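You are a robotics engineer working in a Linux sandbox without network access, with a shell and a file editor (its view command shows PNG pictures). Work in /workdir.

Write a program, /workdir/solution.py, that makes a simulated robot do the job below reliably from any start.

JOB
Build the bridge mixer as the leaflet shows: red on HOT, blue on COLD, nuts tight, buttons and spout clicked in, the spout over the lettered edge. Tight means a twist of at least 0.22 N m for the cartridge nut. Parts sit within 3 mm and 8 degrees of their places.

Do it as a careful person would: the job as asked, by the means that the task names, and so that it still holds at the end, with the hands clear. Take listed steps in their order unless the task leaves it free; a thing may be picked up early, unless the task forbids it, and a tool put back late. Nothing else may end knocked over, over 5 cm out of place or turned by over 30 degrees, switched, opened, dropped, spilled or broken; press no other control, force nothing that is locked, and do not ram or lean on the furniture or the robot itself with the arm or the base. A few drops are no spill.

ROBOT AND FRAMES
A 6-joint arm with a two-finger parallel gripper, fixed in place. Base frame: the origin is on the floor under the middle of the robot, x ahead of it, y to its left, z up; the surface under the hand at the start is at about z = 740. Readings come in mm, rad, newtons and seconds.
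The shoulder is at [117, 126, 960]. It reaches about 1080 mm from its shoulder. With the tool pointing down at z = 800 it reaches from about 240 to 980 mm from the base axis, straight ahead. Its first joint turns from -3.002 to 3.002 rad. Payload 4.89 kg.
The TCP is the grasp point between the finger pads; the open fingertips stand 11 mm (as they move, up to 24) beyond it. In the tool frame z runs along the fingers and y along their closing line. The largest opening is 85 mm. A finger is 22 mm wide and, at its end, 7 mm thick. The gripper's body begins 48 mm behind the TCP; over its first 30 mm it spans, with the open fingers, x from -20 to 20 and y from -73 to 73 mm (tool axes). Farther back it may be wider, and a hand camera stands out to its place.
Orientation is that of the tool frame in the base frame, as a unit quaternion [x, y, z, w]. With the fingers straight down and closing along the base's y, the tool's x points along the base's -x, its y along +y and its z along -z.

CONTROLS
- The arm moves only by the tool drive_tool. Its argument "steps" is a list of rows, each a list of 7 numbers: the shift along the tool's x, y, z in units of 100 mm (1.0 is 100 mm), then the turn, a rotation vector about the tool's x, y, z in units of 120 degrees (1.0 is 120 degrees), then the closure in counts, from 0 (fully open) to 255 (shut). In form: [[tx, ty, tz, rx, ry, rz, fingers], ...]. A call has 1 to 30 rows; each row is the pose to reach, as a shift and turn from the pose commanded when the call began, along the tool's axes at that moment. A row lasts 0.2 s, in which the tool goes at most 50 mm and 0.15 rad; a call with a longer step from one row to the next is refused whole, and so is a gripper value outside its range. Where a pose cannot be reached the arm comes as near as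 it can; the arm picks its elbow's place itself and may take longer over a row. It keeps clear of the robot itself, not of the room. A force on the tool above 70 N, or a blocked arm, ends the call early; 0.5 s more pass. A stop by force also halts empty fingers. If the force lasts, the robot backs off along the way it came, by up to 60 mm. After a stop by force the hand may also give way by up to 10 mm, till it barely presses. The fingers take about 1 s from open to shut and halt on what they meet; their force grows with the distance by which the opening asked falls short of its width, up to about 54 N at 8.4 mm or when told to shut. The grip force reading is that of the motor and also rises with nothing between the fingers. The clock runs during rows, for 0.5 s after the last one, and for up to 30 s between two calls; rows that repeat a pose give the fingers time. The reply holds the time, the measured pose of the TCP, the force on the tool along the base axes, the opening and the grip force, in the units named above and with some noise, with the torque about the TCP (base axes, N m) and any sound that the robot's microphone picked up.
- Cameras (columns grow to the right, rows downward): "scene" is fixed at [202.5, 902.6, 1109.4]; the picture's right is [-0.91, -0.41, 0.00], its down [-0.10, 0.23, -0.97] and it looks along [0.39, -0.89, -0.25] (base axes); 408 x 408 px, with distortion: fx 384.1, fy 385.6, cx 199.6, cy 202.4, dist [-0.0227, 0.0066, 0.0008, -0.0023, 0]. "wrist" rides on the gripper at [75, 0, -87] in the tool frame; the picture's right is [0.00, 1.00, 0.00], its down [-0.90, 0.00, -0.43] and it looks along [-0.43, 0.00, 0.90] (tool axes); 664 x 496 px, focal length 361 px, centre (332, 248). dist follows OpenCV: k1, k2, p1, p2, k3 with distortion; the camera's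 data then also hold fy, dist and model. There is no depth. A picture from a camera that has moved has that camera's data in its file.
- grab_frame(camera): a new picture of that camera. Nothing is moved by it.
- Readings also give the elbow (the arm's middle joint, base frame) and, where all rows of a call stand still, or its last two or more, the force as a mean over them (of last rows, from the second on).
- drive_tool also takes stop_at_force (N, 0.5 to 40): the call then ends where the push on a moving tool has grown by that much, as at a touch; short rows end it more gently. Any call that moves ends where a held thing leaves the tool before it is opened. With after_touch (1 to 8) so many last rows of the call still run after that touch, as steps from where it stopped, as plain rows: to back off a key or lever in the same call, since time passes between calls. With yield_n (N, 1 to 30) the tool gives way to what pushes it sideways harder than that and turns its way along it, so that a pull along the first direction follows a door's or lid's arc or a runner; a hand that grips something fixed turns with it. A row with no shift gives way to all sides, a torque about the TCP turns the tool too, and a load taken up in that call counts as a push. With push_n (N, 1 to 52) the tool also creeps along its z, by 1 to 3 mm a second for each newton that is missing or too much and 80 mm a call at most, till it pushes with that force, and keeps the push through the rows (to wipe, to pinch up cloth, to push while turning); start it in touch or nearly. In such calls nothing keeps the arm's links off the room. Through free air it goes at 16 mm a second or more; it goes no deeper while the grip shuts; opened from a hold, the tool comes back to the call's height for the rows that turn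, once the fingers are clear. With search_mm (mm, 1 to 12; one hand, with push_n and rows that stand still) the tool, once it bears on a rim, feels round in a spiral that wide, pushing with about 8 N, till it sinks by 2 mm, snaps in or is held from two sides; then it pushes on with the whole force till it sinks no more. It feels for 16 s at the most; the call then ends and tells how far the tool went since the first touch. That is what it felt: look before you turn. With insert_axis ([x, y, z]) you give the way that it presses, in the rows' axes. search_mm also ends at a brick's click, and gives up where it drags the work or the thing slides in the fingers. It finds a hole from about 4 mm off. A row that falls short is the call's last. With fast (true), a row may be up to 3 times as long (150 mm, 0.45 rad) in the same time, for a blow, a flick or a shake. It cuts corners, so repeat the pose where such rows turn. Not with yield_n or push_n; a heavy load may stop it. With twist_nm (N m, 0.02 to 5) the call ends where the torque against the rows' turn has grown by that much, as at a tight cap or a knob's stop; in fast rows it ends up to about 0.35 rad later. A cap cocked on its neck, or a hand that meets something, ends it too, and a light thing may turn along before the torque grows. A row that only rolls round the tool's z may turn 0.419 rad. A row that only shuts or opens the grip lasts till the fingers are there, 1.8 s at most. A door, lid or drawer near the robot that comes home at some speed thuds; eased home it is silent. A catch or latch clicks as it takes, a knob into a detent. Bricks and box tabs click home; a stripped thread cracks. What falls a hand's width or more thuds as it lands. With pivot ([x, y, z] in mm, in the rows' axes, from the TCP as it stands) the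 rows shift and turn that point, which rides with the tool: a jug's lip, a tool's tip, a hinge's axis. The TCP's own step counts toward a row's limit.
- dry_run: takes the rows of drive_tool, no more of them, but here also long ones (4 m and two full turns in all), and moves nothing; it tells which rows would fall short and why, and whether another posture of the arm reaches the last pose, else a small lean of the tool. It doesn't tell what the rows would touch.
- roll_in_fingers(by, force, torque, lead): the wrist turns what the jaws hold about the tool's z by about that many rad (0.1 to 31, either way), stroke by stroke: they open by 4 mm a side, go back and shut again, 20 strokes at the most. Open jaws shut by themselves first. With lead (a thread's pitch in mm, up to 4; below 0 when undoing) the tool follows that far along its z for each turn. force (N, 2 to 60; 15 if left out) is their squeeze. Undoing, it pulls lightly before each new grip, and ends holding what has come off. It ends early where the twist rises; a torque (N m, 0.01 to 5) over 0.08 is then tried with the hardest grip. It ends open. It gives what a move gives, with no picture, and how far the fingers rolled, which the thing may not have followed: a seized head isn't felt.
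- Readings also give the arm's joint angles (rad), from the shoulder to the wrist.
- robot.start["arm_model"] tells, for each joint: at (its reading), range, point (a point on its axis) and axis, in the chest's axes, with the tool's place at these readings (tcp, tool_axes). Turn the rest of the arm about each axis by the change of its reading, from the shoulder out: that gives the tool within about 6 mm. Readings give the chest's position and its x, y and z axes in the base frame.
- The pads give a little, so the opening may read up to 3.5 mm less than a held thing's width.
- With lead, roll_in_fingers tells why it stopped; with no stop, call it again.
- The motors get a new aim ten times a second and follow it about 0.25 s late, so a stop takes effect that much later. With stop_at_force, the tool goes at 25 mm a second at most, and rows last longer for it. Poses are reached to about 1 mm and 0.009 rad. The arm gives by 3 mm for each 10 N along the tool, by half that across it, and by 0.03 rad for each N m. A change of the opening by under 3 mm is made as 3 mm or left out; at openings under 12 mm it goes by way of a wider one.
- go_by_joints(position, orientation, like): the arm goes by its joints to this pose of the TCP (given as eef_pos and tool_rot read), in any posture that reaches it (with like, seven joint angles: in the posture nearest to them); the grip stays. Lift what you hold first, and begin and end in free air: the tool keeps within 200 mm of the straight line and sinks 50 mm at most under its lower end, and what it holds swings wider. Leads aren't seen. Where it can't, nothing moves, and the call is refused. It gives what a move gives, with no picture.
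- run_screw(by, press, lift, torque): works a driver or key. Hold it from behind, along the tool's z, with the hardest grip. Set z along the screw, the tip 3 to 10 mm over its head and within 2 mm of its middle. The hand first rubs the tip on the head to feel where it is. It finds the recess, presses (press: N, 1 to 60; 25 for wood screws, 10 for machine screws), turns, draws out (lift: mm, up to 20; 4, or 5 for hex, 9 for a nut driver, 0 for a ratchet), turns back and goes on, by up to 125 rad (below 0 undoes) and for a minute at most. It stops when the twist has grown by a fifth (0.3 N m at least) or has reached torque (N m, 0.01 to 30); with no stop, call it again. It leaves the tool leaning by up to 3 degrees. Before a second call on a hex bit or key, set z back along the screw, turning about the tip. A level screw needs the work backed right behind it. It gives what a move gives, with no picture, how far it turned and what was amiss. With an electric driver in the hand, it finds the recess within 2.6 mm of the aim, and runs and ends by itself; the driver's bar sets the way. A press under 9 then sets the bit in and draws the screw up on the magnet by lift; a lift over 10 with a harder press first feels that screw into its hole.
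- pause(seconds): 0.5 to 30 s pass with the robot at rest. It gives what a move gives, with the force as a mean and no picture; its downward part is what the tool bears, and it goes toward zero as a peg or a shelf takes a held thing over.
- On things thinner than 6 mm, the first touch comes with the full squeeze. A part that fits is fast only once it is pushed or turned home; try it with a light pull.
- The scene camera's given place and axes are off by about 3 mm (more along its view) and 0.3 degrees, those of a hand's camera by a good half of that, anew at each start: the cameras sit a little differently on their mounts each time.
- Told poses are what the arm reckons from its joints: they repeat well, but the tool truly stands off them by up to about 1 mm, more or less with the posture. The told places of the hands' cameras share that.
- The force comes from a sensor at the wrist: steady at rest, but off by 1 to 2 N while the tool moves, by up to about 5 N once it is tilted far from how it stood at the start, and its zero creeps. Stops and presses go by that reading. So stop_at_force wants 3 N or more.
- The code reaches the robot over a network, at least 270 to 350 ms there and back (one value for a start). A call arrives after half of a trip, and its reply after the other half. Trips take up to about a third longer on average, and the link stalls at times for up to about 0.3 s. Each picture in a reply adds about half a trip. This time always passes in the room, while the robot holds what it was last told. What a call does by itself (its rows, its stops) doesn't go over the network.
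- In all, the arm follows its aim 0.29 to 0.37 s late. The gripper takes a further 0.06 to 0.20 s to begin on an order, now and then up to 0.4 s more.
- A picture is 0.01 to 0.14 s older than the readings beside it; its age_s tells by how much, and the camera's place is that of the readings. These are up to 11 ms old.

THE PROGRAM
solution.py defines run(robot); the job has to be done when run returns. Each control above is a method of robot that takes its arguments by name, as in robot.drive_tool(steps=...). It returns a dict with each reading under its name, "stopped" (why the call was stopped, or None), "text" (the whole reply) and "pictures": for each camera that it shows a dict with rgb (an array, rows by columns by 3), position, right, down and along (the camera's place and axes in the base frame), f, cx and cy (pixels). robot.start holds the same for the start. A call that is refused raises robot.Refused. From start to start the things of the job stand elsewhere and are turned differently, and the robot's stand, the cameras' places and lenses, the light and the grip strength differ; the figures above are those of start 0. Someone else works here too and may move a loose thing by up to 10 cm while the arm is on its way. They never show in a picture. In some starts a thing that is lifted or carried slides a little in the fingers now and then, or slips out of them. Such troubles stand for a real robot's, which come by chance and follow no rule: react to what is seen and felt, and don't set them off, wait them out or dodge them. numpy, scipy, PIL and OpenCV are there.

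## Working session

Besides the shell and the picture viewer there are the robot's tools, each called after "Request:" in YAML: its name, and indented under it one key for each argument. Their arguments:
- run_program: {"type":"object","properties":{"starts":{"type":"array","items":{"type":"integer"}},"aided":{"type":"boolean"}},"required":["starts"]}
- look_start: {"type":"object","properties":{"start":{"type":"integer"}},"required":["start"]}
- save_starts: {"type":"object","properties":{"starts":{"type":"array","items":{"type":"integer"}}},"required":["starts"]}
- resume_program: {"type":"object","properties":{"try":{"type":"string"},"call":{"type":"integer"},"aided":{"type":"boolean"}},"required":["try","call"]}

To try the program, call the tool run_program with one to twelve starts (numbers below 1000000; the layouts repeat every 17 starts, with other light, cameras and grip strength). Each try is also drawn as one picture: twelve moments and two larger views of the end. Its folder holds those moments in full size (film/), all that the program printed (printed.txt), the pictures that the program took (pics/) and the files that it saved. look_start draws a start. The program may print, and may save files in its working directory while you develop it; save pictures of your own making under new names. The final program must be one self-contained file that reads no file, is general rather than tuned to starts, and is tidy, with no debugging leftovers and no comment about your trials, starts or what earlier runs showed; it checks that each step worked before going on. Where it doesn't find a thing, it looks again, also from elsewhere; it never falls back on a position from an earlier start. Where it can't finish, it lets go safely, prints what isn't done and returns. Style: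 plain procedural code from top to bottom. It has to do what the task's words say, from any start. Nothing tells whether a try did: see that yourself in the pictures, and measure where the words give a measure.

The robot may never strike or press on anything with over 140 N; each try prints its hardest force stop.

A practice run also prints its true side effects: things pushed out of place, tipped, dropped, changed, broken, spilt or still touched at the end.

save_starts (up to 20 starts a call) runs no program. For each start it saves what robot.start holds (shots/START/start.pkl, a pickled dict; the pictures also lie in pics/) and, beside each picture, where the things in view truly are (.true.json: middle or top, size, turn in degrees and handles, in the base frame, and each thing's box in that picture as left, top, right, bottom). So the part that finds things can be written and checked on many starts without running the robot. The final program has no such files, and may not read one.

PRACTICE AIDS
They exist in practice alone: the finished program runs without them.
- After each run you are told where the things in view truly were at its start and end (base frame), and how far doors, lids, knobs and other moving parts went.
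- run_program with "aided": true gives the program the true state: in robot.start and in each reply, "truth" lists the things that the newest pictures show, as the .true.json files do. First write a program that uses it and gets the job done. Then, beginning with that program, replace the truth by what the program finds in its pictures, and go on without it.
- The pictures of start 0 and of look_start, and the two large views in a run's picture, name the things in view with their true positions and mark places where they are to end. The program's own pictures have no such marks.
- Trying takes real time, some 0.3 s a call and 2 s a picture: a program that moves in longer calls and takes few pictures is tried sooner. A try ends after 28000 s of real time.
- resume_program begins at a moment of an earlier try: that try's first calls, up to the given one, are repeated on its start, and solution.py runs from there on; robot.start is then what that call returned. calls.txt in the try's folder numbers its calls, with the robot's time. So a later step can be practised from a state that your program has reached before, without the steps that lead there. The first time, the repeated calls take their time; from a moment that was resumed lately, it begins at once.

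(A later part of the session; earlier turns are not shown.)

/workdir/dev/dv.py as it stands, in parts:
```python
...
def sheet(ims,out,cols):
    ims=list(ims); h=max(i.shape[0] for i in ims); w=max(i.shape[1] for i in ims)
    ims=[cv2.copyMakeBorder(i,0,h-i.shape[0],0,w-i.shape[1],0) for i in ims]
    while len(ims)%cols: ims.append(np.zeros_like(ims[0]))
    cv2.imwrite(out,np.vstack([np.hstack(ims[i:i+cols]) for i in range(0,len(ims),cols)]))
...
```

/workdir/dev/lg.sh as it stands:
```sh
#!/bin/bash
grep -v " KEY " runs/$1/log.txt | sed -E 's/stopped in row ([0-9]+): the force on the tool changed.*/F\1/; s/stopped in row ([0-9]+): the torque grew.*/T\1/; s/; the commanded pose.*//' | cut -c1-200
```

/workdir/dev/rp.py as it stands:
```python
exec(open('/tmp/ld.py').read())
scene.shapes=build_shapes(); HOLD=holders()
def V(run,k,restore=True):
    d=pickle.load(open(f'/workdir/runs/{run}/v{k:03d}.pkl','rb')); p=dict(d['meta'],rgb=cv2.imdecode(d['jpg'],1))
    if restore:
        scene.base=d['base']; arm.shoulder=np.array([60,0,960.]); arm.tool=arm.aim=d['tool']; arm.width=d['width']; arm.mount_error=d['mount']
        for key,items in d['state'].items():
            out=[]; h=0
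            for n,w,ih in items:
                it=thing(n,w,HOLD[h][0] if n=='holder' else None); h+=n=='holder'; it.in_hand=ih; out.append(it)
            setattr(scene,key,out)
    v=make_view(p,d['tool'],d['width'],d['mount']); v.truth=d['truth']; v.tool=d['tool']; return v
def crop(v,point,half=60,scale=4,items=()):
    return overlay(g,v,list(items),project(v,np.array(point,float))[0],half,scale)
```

```bash
cd /workdir; cat dev/p2b_search.py
```

```text
# ---------------------------------------------------------------- finding things

scene = SimpleNamespace()


def thing(name, where, model=None):
    return SimpleNamespace(name=name, where=where, model=model or scene.shapes[name])


def middle(item):
    return apply(item.where, item.model.middle)


def known_things():
    return scene.fixed + scene.fitted + scene.loose + scene.held


def floor_height(points):
    """Height of the table, the board or the mixer's plate under these points."""
    local = (points[..., :2] - scene.base[:2, 3]) @ scene.base[:2, :2]
    on_board = (abs(local - (BOARD_X, 0)) < BOARD_HALF).all(-1)
    on_plate = (abs(local) < PLATE_HALF).all(-1)
    return scene.base[2, 3] + TABLE * ~on_board + PLATE * on_plate


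def at_rest(model, rotation, spots):
    """Where the middle of a shape comes to lie when it is lowered onto these spots."""
    feet = (model.hull - model.middle) @ rotation.T
    feet = feet[feet[:, 2] < feet[:, 2].min() + 14]
    return np.c_[spots[:, :2], (floor_height(spots[:, None, :2] + feet[:, :2]) - feet[:, 2]).max(1)]


def rest_rotations(name):
    """The ways in which a part may stand, lean on an edge or lie."""
    radius, round_ = scene.shapes[name].radius, [0.0]
    if name == "spout":
        ways = [(0, span(0, 2 * np.pi, 0.1)), (86, (-np.pi / 2, np.pi / 2)), (96, (-np.pi / 2, np.pi / 2))]
    elif name == "handle":
        ways = [(angle, span(0, np.pi / 2, 0.26)) for angle in (0, 18, 31)]
    elif name == "lift rod" or "cartridge" in name:
        ways = [(0, round_), (85, round_), (97, round_)]
    else:
        ways = [(angle, round_) for angle in (0, 18, 32, 90, 180)[:4 if name in ('ring', 'limiter') else 5]]
    return [turn(Z, way) @ turn(Y, np.radians(angle)) @ turn(Z, spin - way * (angle < 45))
            for angle, spins in ways for spin in spins
            for way in span(0, 2 * np.pi, 8 / (radius * np.sin(np.radians(angle)) + 0.1))]


def blurred(image, view, spot, millimetres):
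    """An image blurred by a length that is measured at the spot."""
    return cv2.GaussianBlur(image, (0, 0), millimetres * view.focal / max(project(view, spot)[1], 100))


def clear_views(views, spot, radius, count=3):
    """The views that show a ball round the spot best: wholly, and from near."""
    def merit(view):
        pixels, depth = project(view, spot + radius * grid((-1, 0, 1), (-1, 0, 1), (0,)))
        return lookup(view.free, pixels).mean() ** 2 / np.linalg.norm(spot - view.camera[:3, 3])
    return sorted((view for view in views if lookup(view.free, project(view, spot)[0])), key=merit)[::-1][:count]


def scan(model, rotations, places_for, views, blur=1.8):
    """Slide a shape's outline over the edge fields; gives each rotation's best pose, the best first."""
    spot = places_for(rotations[0]).mean(0)
    fields, found = [blurred(view.field, view, spot, blur) for view in views], []
    for rotation in rotations:
        places = places_for(rotation)
        score, count, offset = np.zeros(len(places)), 20, rotation @ model.middle
        for view, field in zip(views, fields):
            _, pixels, normals = outline(model, pose(places.mean(0) - offset, rotation), view)
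            keep = slice(None, None, 1 + len(pixels) // 130)
            shifts = project(view, places)[0] - project(view, places.mean(0))[0]
            score += (lookup(field, pixels[keep] + shifts[:, None]) * doubled(normals[keep])).sum((1, 2))
            count += len(pixels[keep])
        found.append((score.max() / count, pose(places[score.argmax()] - offset, rotation)))
    return [where for _, where in sorted(found, key=lambda entry: -entry[0])]


def quality(model, where, views):
    edges, colours = match(model, where, views)
    return edges * min(1, 0.4 + colours)


def polish(model, where, views, tries):
    """Shake a fit out of false edges, such as highlights and shadows; gives its quality and its pose."""
    dice, best = np.random.default_rng(tries), (quality(model, where, views), where)
    for _ in range(tries):
        step = dice.normal(size=6) * np.repeat([1.5, min(0.13, 6 / model.radius)], 3)
        trial = nudged(best[1], step, apply(best[1], dice.choice(model.skin)[:3]))
        trial = refine(model, trial, views, (5, 4, 3, 2))
        best = max(best, (quality(model, trial, views), trial), key=lambda fit: fit[0])
    return best


def hunt(name, spot, views, standing=False):
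    """The best fit of a part that rests near the spot: its quality and its pose."""
    model = scene.shapes[name]
    views = clear_views(views, spot, model.radius)
    spots = spot[:2] + grid(*[span(-16, 16, 2.6)] * 2) * (0.2 if standing else 1)

    def places_for(rotation):
        return at_rest(model, rotation, spots + (rotation @ (model.middle - model.mark))[:2])
    if not views:
        return 0, None
    rotations = [rotation for rotation in rest_rotations(name) if rotation[2, 2] > 0.999 or not standing]
    guesses = scan(model, rotations, places_for, views, 2.6 if name == "spout" else 1.8)
    guesses = guesses[:4] + [where for where in guesses[4:] if tilt(where) < 0.01][:1]
    tries = 10 if name == "spout" else 2
    fits = [polish(model, refine(model, where, views, (6, 4, 3, 2, 2)), views, tries) for where in guesses]
    return polish(model, max(fits, key=lambda fit: fit[0])[1], views, 3 * tries)


def uncovered(view, things):
    """The part of a view that neither the hand nor these things take up."""
    free = view.free.copy()
    for item in things:
        pixels, depth = project(view, apply(item.where, item.model.skin[:, :3]))
        dots = np.ones(free.shape, np.uint8)
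        pixels = np.rint(pixels[depth > 50]).astype(int)
        pixels = pixels[((pixels >= 0) & (pixels < free.shape[::-1])).all(1)]
        if len(pixels):
            dots[pixels[:, 1], pixels[:, 0]] = 0
            free &= cv2.distanceTransform(dots, cv2.DIST_L2, 3) > 5 * view.focal / max(np.median(depth), 100)
    return free


def suspects(views, centre, half):
    """Spots in a rectangle where edges run every way and nothing known stands, with the colours there."""
    xs, ys = span(-half[0], half[0], 5), span(-half[1], half[1], 5)
    places = np.c_[centre[:2] + grid(xs, ys), np.zeros(len(xs) * len(ys))]
    places[:, 2] = floor_height(places) + 12
    total, weight = np.zeros((len(places), 5)), np.full(len(places), 1e-3)
    for view in views:
        free = uncovered(view, known_things())
        aim = on_plane(view, view.centre - (0, 80), scene.base[2, 3])[0]
        field = view.field * free[..., None]
        layers = [blurred(np.linalg.norm(field, axis=2), view, aim, 9) - np.linalg.norm(blurred(field, view, aim, 9), axis=2)]
        layers += [blurred(((view.colours == colour) & free).astype(np.float32), view, aim, 9)
                   for colour in (BRASS, RED, BLUE, GREEN)]
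        pixels, depth = project(view, places)
        share = lookup(free, pixels) * (300 / np.maximum(np.linalg.norm(places - view.camera[:3, 3], axis=1), 200)) ** 4
        total += share[:, None] * lookup(np.dstack(layers), pixels)
        weight += share
    maps = (total / (weight[:, None] + 0.15)).reshape(len(xs), len(ys), 5)
    found = []
    for colour in range(5):
        layer = ndimage.gaussian_filter(maps[..., colour], 1)
        peaks = (layer == ndimage.maximum_filter(layer, 7)) & (layer > (0.15 if colour == PLAIN else 0.05))
        found += [(colour, place, level) for place, level in zip(places[peaks.ravel()], layer[peaks])]
    return sorted(found, key=lambda entry: -entry[2])


STOCK = {RED: ("red cartridge", "red button"), BLUE: ("blue cartridge", "blue button"), GREEN: ("limiter",),
         BRASS: ("nut", "nut", "spout"), PLAIN: ("handle", "handle", "shroud", "shroud", "ring", "lift rod")}
FAIR_FIT = 0.3


def missing(name):
    count = sum(names.count(name) for names in STOCK.values())
    return count - sum(item.name == name for item in scene.loose + scene.fitted + scene.held)


def gap(item, others):
    """The least distance between the skin of a thing and that of the others."""
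    near = [apply(other.where, other.model.skin[:, :3]) for other in others
            if np.linalg.norm(middle(other) - middle(item)) < other.model.radius + item.model.radius + 60]
    return cKDTree(np.vstack(near)).query(apply(item.where, item.model.hull))[0].min() if near else 60


def overlaps(item, others):
    """Whether a thing would take up room that the others fill."""
    points = apply(item.where, item.model.skin[:, :3] - item.model.skin[:, 3:6])
    return any(filled(other.model, apply(np.linalg.inv(other.where), points)).mean() > 0.06
               or np.linalg.norm(middle(other) - middle(item)) < 14 for other in others)


def admit(fits):
    """Take the best of these (merit, quality, name, pose) fits for loose parts, as far as parts are missing."""
    for _, fit, name, where in sorted(fits, key=lambda entry: -entry[0]):
        if fit > FAIR_FIT and missing(name) and not overlaps(thing(name, where), known_things()):
            scene.loose.append(thing(name, where))


def take_stock(views, centre, half):
    """Find the parts that are not accounted for, within a rectangle that the views show."""
    for name, holder in (("spout", SPOUT_HOLDER), ("lift rod", ROD_HOLDER)):
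        if missing(name):
            fit, where = hunt(name, apply(scene.base, holder), views, standing=True)
            if fit > FAIR_FIT and np.linalg.norm(where[:3, 3] - apply(scene.base, holder)) < 6:
                scene.loose.append(thing(name, where))
    for colours in ((RED, BLUE, GREEN), (BRASS,), (PLAIN,)):
        wanted = {name for colour in colours for name in STOCK[colour] if missing(name)}
        spots = [entry for entry in suspects(views, centre, half) if entry[0] in colours] if wanted else []
        fits = []
        for colour, spot, level in spots[:3 + 2 * sum(map(missing, wanted))]:
            fit, where, name = max(((*hunt(name, spot, views), name) for name in set(STOCK[colour]) & wanted),
                                   key=lambda entry: entry[0], default=(0, None, None))
            fits.append((fit + level / 2, fit, name, where))
        admit(fits)
```

```bash
cd /workdir; cat /tmp/ld.py; cat dev/dv.py; cat > /tmp/a1.py <<'E'
exec(open('/workdir/dev/rp.py').read())
import cv2
ims=[]
for k in (100,101,102,103):
    v=V('012_start4',k)
    print(k,[t for t in v.truth if 'spout' in t['name'] and 'swan' in t['name']])
    ims.append(v.rgb[...,::-1])
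cv2.imwrite('/tmp/o.png',np.vstack([np.hstack(ims[:2]),np.hstack(ims[2:])]))
E
export OMP_NUM_THREADS=1 OPENBLAS_NUM_THREADS=1; python3 /tmp/a1.py
```

```text
__import__('sys').path.insert(0,'/workdir/dev')
from dv import *
g=load_src(['p1_models.py','p2_vision.py','p2b_search.py','p3_arm.py','p4_plan.py','p5_look.py','p6_work.py']); globals().update({k:v for k,v in g.items() if k[0]!='_'})
def LD(s):
    f=sorted(glob.glob(f'/workdir/runs/0[01][089]_start{s}/data.pkl'))[-1]
    LOG,TH=pickle.load(open(f,'rb'))
    for l in LOG: l[1]['rgb']=cv2.imdecode(l[1]['rgb'],1)
    return LOG,TH
import sys,pickle,glob,json,time,os
import numpy as np, cv2
def load_src(parts):
    src=''.join(open('/workdir/dev/'+p).read() for p in parts)
    g={}; exec(compile(src,'src','exec'),g); return g
def overlay(g,view,items,centre=None,half=60,scale=4,mask=False):
    if centre is None: centre=g['project'](view,g['apply'](items[0][1],items[0][0].middle))[0]
    c=np.rint(centre).astype(int); im=view.rgb[...,::-1].copy()
    if mask: im[~view.free]=im[~view.free]//2+[60,0,60]
    im=cv2.copyMakeBorder(im,1000,1000,1000,1000,0)
    c=c.clip(-500,1000)
    im=im[c[1]+1000-half:c[1]+1000+half,c[0]+1000-half:c[0]+1000+half]
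    im=cv2.resize(im,None,fx=scale,fy=scale,interpolation=cv2.INTER_CUBIC)
    for m,T in items:
        _,px,n=g['outline'](m,T,view)
        for p in (px-c+half+0.5)*scale-0.5: cv2.circle(im,tuple(np.rint(p*16).astype(int)),14,(255,0,255),-1,cv2.LINE_AA,4)
    return im
def sheet(ims,out,cols):
    ims=list(ims); h=max(i.shape[0] for i in ims); w=max(i.shape[1] for i in ims)
    ims=[cv2.copyMakeBorder(i,0,h-i.shape[0],0,w-i.shape[1],0) for i in ims]
    while len(ims)%cols: ims.append(np.zeros_like(ims[0]))
    cv2.imwrite(out,np.vstack([np.hstack(ims[i:i+cols]) for i in range(0,len(ims),cols)]))
def fit_dims(g,build,par,groups,calib=False,iters=(6,4,3,2,2),slack=(8,8,8,.3,.3,.3),sig=3):
    """groups: list of [T,views,slack]; fits the params (dict) and poses."""
    from scipy.spatial import cKDTree
    keys=list(par); par=dict(par); err=np.eye(4); p0=dict(par)
    for reach in iters:
        m=build(**par); ms=[build(**{**par,k:par[k]+0.2}) for k in keys]
        n=len(keys)+6*len(groups)+6; rows=[];off=[];ws=[]
        for gi,G in enumerate(groups):
            T=G[0]; piv=T[:3,3]
            for v in G[1]:
                P,px,nr=g['outline'](m,T,v); k=g['lookup'](v.free,px); px,nr=px[k],nr[k]
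                p,s,o,w=g['edge_equations'](m,T,v,reach)
                if not len(o): continue
                J=np.zeros((len(o),n))
                for j,m2 in enumerate(ms):
                    P2,px2,nr2=g['outline'](m2,T,v)
                    d,i=cKDTree(np.c_[P2,3*g['doubled'](nr2)]).query(np.c_[p,3*g['doubled'](nr)])
                    x=((px2[i]-px)*g['unit'](nr+nr2[i]*np.sign((nr*nr2[i]).sum(1))[:,None])).sum(1)/0.2
                    J[:,j]=np.where((d<1.6)&(abs(x)<6),x,0)
                a=len(keys)+6*gi; J[:,a:a+6]=np.c_[s,np.cross(p-piv,s)]
                Rc=v.camera[:3,:3]; J[:,-6:]=np.c_[-s@Rc,-np.cross(p-v.camera[:3,3],s)@Rc]
                rows.append(J);off.append(o);ws.append(w)
        pr=[sig/10]*len(keys)+sum([list(G[2]) for G in groups],[])+([2,2,2,.005,.005,.005] if calib else [1e-6]*6)
        st=g['solve'](np.vstack(rows),np.concatenate(off),np.concatenate(ws),np.diag(np.array(pr)**-2.),np.zeros(n),reach)
        for j,k in enumerate(keys): par[k]+=st[j]
        E=g['pose'](st[-6:-3],g['turn'](st[-3:],1)); err=err@E; seen=set()
        for gi,G in enumerate(groups):
            a=len(keys)+6*gi; G[0]=g['nudged'](G[0],st[a:a+6],G[0][:3,3].copy())
            for v in G[1]:
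                if id(v) not in seen: v.camera=v.camera@E; seen.add(id(v))
    m=build(**par)
    print({k:round(float(v),2) for k,v in par.items()})
    for G in groups: print('  ',G[0][:3,3].round(2),np.degrees(g['rotvec'](G[0][:3,:3])).round(1),np.round(g['match'](m,G[0],G[1]),2))
    return m,err
100 [{'name': 'swan-neck spout', 'centre': [828.0, 348.0, 760.0], 'size': [36.0, 109.0, 135.0], 'yaw': 101.0, 'tilt': 89, 'foot_top_z': [739.0, 782.0]}]
101 [{'name': 'swan-neck spout', 'centre': [623.0, -16.0, 916.0], 'size': [36.0, 109.0, 135.0], 'yaw': -86.0, 'tilt': 5, 'foot_top_z': [844.0, 989.0]}]
102 [{'name': 'swan-neck spout', 'centre': [622.0, -21.0, 917.0], 'size': [36.0, 109.0, 135.0], 'yaw': -86.0, 'tilt': 23, 'foot_top_z': [841.0, 992.0]}]
103 [{'name': 'swan-neck spout', 'centre': [651.0, -19.0, 815.0], 'size': [36.0, 109.0, 135.0], 'yaw': 172.0, 'tilt': 107, 'foot_top_z': [751.0, 879.0]}]
```

View /tmp/o.png

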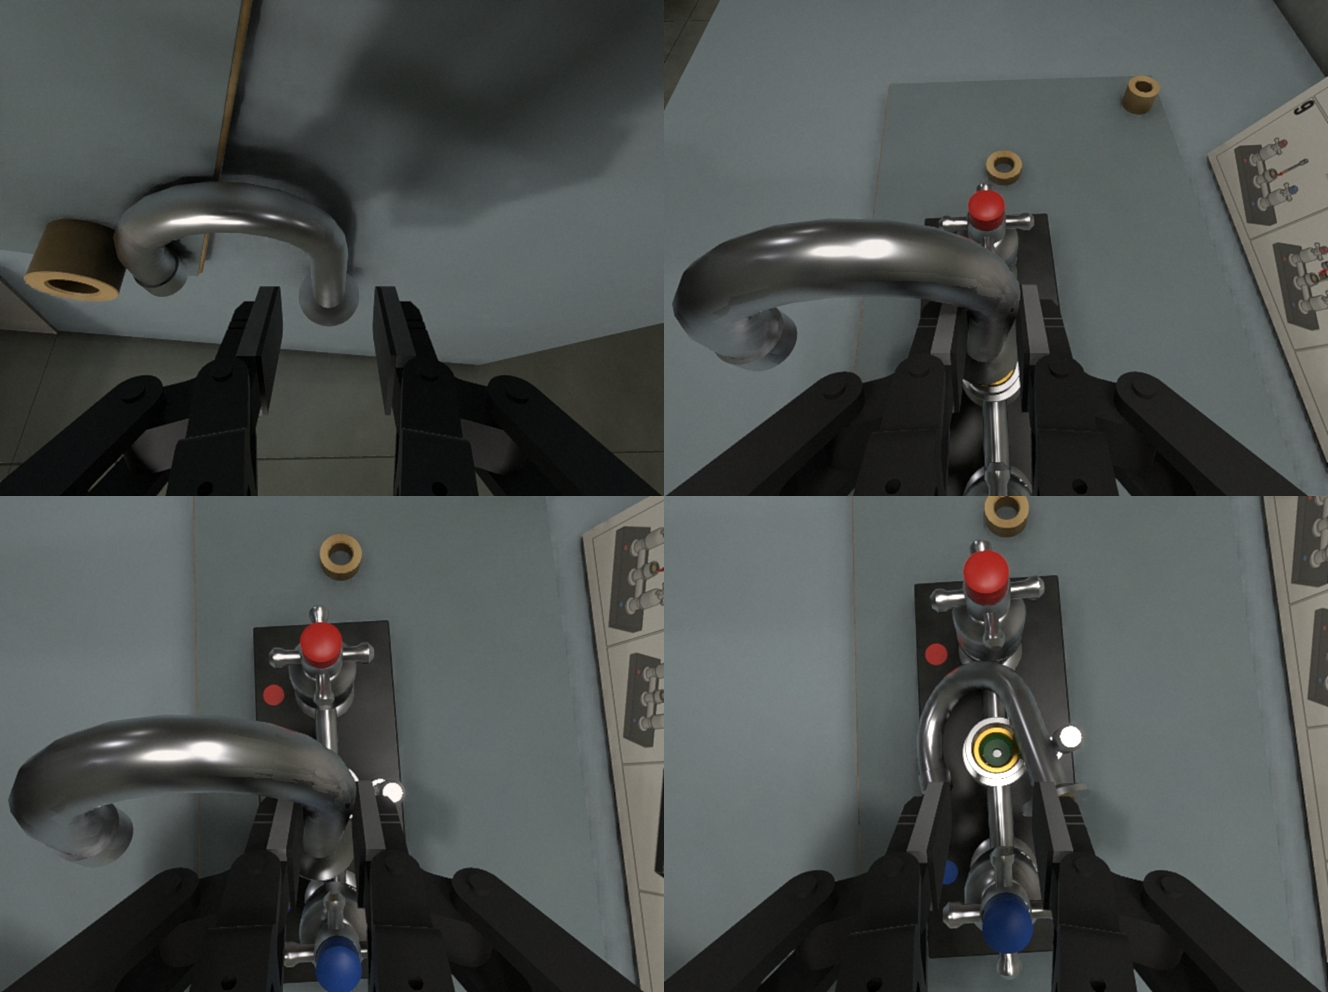

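```bash
cd /workdir; dev/lg.sh 012_start9 | awk '/done blue button/{f=1} f' | head -64; echo; dev/lg.sh 012_start14 | awk '/done blue button/{f=1} f' | head -50
```

```text
 592 p73 ===== done blue button
 599 p75 inspect limiter 0.63 0.64 0.62 moved (-0.3 0.3 -0.1) ERR(-0.3 0.2 0.2) tilt 0/0
 599 p75 grasp direct w18 p0 l0 o16 (907.7 -240.8 760.2)
 632 p76 near limiter 0.56 0.63 moved (-0.0 -0.0 0.0) ERR(-0.3 0.2 0.2) tilt 0/0
 635 p76 in (-0.3 0.1 -0.2) None
 637 p76 width 17.90 18
 642 p76 TEXT ['heard: thud']
 642 p76 STOP stopped in row 8: the held thing left the tool
 642 p76 TROUBLE stopped in row 8: the held thing left the tool
 657 p81 stock missing [] real 1467
 665 p83 inspect limiter 0.62 0.62 0.61 moved (-0.0 0.3 0.1) ERR(-0.3 -0.3 0.2) tilt 0/180
 665 p83 grasp direct w18 p0 l0 o16 (885.7 -139.3 760.2)
 693 p84 near limiter 0.58 0.60 moved (0.0 -0.0 -0.0) ERR(-0.3 -0.3 0.2) tilt 0/180
 696 p84 in (-0.1 0.3 0.2) None
 698 p84 width 17.50 18
 703 p84 TEXT ['heard: thud']
 703 p84 STOP stopped in row 8: the held thing left the tool
 703 p84 TROUBLE stopped in row 8: the held thing left the tool
 718 p89 stock missing [] real 1569
 726 p91 inspect limiter 0.57 0.57 0.57 moved (0.1 0.5 -0.2) ERR(0.4 0.2 -0.6) tilt 0/180
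 726 p91 grasp direct w18 p7 l7 o16 (830.4 -59.8 759.4)
 734 p92 near limiter 0.58 0.50 moved (-0.4 -0.0 0.8) ERR(0.0 0.2 0.2) tilt 0/180
 737 p92 in (0.6 -0.6 0.5) None
 739 p92 width 17.90 18
 747 p93 hold w17.5 q0.48 ERR(0.0 0.1 -0.5) tilt 0/179 firm (-0.2 -0.0 -0.1)(-0.0 0.2 0.0) q0.59 slid (-0.4 -0.0 0.4)(-0.0 1.5 0.1) q0.61 
 747 p93 base shift (-0.5 -0.1 -0.0) 0.56
 750 p93 above (0.2 -0.5 -0.1)
 753 p93 lowered 0.20 (0.1 0.0) (2.3 -0.2 -0.3) None
 758 p94 green (5.3 19.7 20.8) (0.2 0.4 1.4)
 758 p94 ===== done limiter
 766 p96 inspect ring 0.61 0.61 0.61 moved (-0.4 -0.1 0.2) ERR(-0.4 0.1 -0.1) tilt 0/0
 766 p96 grasp direct w35 p0 l0 o16 (847.6 406.1 747.9)
 776 p97 near ring 0.54 0.60 moved (0.0 0.0 0.0) ERR(-0.4 0.1 -0.1) tilt 0/0
 779 p97 in (0.0 -0.1 0.5) None
 781 p97 width 35.70 35.60
 789 p98 hold w35.7 q0.42 ERR(0.2 0.0 -0.2) tilt 0/0 firm (-0.2 -0.0 -0.0)(0.0 0.7 -0.0) q0.44 slid (-0.3 -0.0 0.0)(-0.0 1.1 0.0) q0.43 
 789 p98 base shift (-0.3 -0.1 -0.0) 0.62
 791 p98 above (0.1 0.3 -0.2)
 795 p98 lowered -0.47 (0.1 -0.0) (1.2 0.4 0.3) F1
 797 p99 sits ring 0.54 (0.1 -0.4 -1.8) 0.13 0.00 moved (0.3 -0.3 -1.3) ERR(0.7 -0.1 -1.9) tilt 0/0
 797 p99 ===== done ring
 805 p101 inspect lift rod 0.39 0.13 0.39 moved (4.0 3.3 1.1) ERR(3.8 3.0 1.4) tilt 7/0
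 805 p101 grasp direct w13 p0 l7 o16 (938.8 -162.0 794.4)
 809 p102 near lift rod 0.49 0.35 moved (0.0 -0.2 0.2) ERR(3.8 2.8 1.6) tilt 7/0
 813 p102 in (-0.0 -0.5 0.1) None
 814 p102 width 13.70 13.80
 820 p103 hold w13.7 q0.27 ERR(4.7 2.5 0.6) tilt 0/8 firm (0.2 0.1 0.1)(-0.1 -0.4 -0.0) q0.36 slid (0.1 0.1 2.2)(-0.1 0.9 0.1) q0.47 
 820 p103 base shift (-0.3 -0.2 -0.0) 0.58
 822 p103 above (1.0 0.3 0.3)
 826 p103 lowered 4.41 (-0.9 -0.8) (0.5 0.0 0.1) F1
 844 p103 TEXT ['the tool went since the first touch: [1.1, -1.3, -1.8]']
 844 p103 searched 2.80 (1.0 -1.4)
 845 p103 lowered 2.80 (1.5 -1.7) (1.5 0.6 0.5) F1
 863 p103 TEXT ['the tool went since the first touch: [4.6, -1.3, -8.6]']
 863 p103 searched -5.30 (2.0 -7.2)
 867 p104 sits lift rod 0.04 (-0.1 0.2 28.0) 0.18 0.00 moved (-2.8 6.1 33.3) ERR(-42.0 40.1 86.1) tilt 0/87
 873 p106 sits lift rod 0.05 (-0.3 0.0 12.0) 0.15 0.00 moved (-2.9 6.2 17.3) ERR(-42.1 40.2 70.1) tilt 0/87
 873 p106 TROUBLE it does not sit in its place
 954 p130 stock missing ['lift rod'] real 2075
 954 p130 TROUBLE it is not to be seen
1064 p154 stock missing [] real 2224
1101 p156 inspect lift rod 0.16 0.22 0.22 moved (21.5 19.4 -12.9) ERR(-452.1 -340.4 -18.7) tilt 90/87
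1115 p160 stock missing ['lift rod'] real 2269
1115 p160 TROUBLE it is not to be seen

 639 p77 ===== done blue button
 647 p79 inspect limiter 0.61 0.62 0.62 moved (-0.5 -0.1 0.5) ERR(0.0 0.5 0.4) tilt 91/90
 647 p79 grasp PARK w18 p89 l1 o16 (896.0 -193.5 748.4)
 652 p80 near limiter 0.68 0.62 moved (0.3 -0.1 -0.2) ERR(0.3 0.4 0.2) tilt 92/90
 656 p80 in (-0.1 -0.2 0.4) None
 658 p80 width 16.50 18
 665 p81 hold w16.5 q0.66 ERR(0.2 0.5 -0.1) tilt 91/91 firm (-0.1 -0.0 -0.0)(-0.0 0.0 -0.1) q0.72 slid (-0.6 -0.0 0.5)(0.0 -0.3 -0.5) q0.76 
 669 p81 set down (0.2 -0.3 -1.2) F2
 679 p83 inspect limiter 0.65 0.65 0.65 moved (-0.0 -0.0 -0.6) ERR(0.5 0.1 -0.5) tilt 91/90
 679 p83 grasp PARK w18 p97 l5 o16 (700.5 -204.9 759.5)
 684 p84 near limiter 0.66 0.63 moved (-0.1 -0.0 0.2) ERR(0.4 0.1 -0.3) tilt 92/90
 688 p84 in (0.4 0.2 -0.1) None
 690 p84 width 16.50 18
 698 p85 hold w16.5 q0.53 ERR(0.0 0.2 -1.2) tilt 92/90 firm (-0.2 -0.0 -0.1)(0.0 -0.1 -0.1) q0.75 slid (-0.5 -0.0 0.1)(0.0 -0.6 -0.4) q0.77 
 701 p85 set down (0.5 -0.8 -2.1) F2
 712 p87 inspect limiter 0.66 0.65 0.66 moved (-0.4 -0.1 0.6) ERR(0.5 -0.6 0.0) tilt 92/90
 712 p87 grasp PARK w18 p97 l5 o16 (460.5 -285.6 748.0)
 719 p88 near limiter 0.71 0.63 moved (-0.0 -0.1 -0.4) ERR(0.4 -0.7 -0.3) tilt 91/90
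 722 p88 in (-0.3 -0.2 0.8) None
 724 p88 width 16.80 18
 729 p89 hold w16.8 q0.28 ERR(0.1 0.1 -1.2) tilt 91/89 firm (-0.3 -0.0 -0.3)(0.0 -0.1 -0.0) q0.75 slid (-0.6 -0.0 -0.1)(0.0 -1.2 -0.1) q0.77 
 733 p89 set down (-0.1 0.4 -1.9) F2
 743 p91 inspect limiter 0.66 0.66 0.66 moved (-0.0 -0.2 0.4) ERR(0.2 -0.6 -0.1) tilt 92/90
 743 p91 grasp PARK w18 p97 l5 o16 (460.2 -224.6 747.9)
 749 p92 near limiter 0.67 0.64 moved (0.0 0.0 0.0) ERR(0.2 -0.6 -0.0) tilt 91/90
 752 p92 in (-0.2 -0.1 -0.2) None
 754 p92 width 16.50 18
 760 p93 hold w16.5 q0.69 ERR(0.1 -0.4 -0.6) tilt 92/90 firm (0.0 -0.0 0.1)(0.0 -0.2 -0.0) q0.72 slid (-0.6 -0.0 0.7)(0.0 -0.8 -0.2) q0.77 
 763 p93 set down (0.2 -0.4 -1.8) F2
 773 p95 inspect limiter 0.65 0.66 0.66 moved (-0.1 -0.1 0.0) ERR(0.5 -0.3 -0.3) tilt 91/90
 773 p95 grasp PARK w18 p97 l5 o16 (460.5 -285.3 747.7)
 779 p96 near limiter 0.70 0.64 moved (-0.0 0.1 -0.0) ERR(0.5 -0.2 -0.3) tilt 91/90
 783 p96 in (0.4 -0.2 0.3) None
 785 p96 width 16.80 18
 790 p97 hold w16.8 q0.30 ERR(-0.1 -0.5 -0.7) tilt 91/90 firm (-0.3 -0.0 -0.2)(0.0 -0.0 -0.1) q0.75 slid (-0.5 -0.0 -0.1)(0.0 -0.6 -0.6) q0.77 
 794 p97 set down (-0.1 -0.1 -1.8) F2
 804 p99 inspect limiter 0.66 0.66 0.66 moved (-0.6 -0.4 0.8) ERR(0.6 -0.3 0.3) tilt 91/90
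 804 p99 grasp PARK w18 p97 l5 o16 (459.6 -225.3 748.3)
 810 p100 near limiter 0.70 0.65 moved (-0.1 0.0 -0.1) ERR(0.5 -0.3 0.2) tilt 91/90
 814 p100 in (-0.0 0.2 0.4) None
 816 p100 width 16.50 18
 821 p101 hold w16.5 q0.71 ERR(0.1 -0.6 -0.3) tilt 91/90 firm (-0.0 -0.0 0.0)(0.0 -0.1 -0.0) q0.73 slid (-0.5 -0.0 0.4)(0.0 -1.0 -0.3) q0.77 
 824 p101 set down (0.7 -0.3 -1.0) F2
 835 p103 inspect limiter 0.64 0.65 0.65 moved (0.1 0.2 -0.5) ERR(0.2 -0.8 -0.1) tilt 91/90
 835 p103 grasp PARK w18 p97 l5 o16 (461.2 -284.8 747.9)
 840 p104 near limiter 0.67 0.63 moved (-0.0 0.1 0.2) ERR(0.1 -0.8 0.1) tilt 91/90
 844 p104 in (-0.2 -0.6 -0.4) None
 846 p104 width 16.80 18
 851 p105 hold w16.8 q0.66 ERR(-0.2 0.4 0.2) tilt 91/90 firm (-0.2 -0.0 -0.1)(-0.0 -0.1 0.0) q0.73 slid (-0.5 -0.0 0.2)(-0.0 -0.7 -0.0) q0.75 
 855 p105 set down (0.1 0.4 -1.5) F2
```

```bash
cd /workdir; cat > /tmp/a1.py <<'E'
exec(open('/workdir/dev/rp.py').read())
import cv2
ims=[]
for k in (74,75,76,82,83,84):
    v=V('012_start9',k)
    t=[t for t in v.truth if 'limiter' in t['name']][0]
    ims.append(crop(v,t['centre'],40,5))
for k in (100,101,102):
    v=V('012_start9',k)
    t=[t for t in v.truth if 'rod' in t['name']][0]; print(t)
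    ims.append(crop(v,t['centre'],100,2))
sheet(ims,'/tmp/o.png',3)
E
export OMP_NUM_THREADS=1 OPENBLAS_NUM_THREADS=1; python3 /tmp/a1.py
```

```text
{'name': 'lift rod', 'centre': [935.0, -165.0, 793.0], 'size': [14.0, 14.0, 83.0], 'yaw': -90.0, 'tilt': 0, 'foot_top_z': [752.0, 835.0]}
{'name': 'lift rod', 'centre': [935.0, -165.0, 793.0], 'size': [14.0, 14.0, 83.0], 'yaw': -90.0, 'tilt': 0, 'foot_top_z': [752.0, 835.0]}
{'name': 'lift rod', 'centre': [935.0, -165.0, 793.0], 'size': [14.0, 14.0, 83.0], 'yaw': -90.0, 'tilt': 0, 'foot_top_z': [752.0, 835.0]}
```

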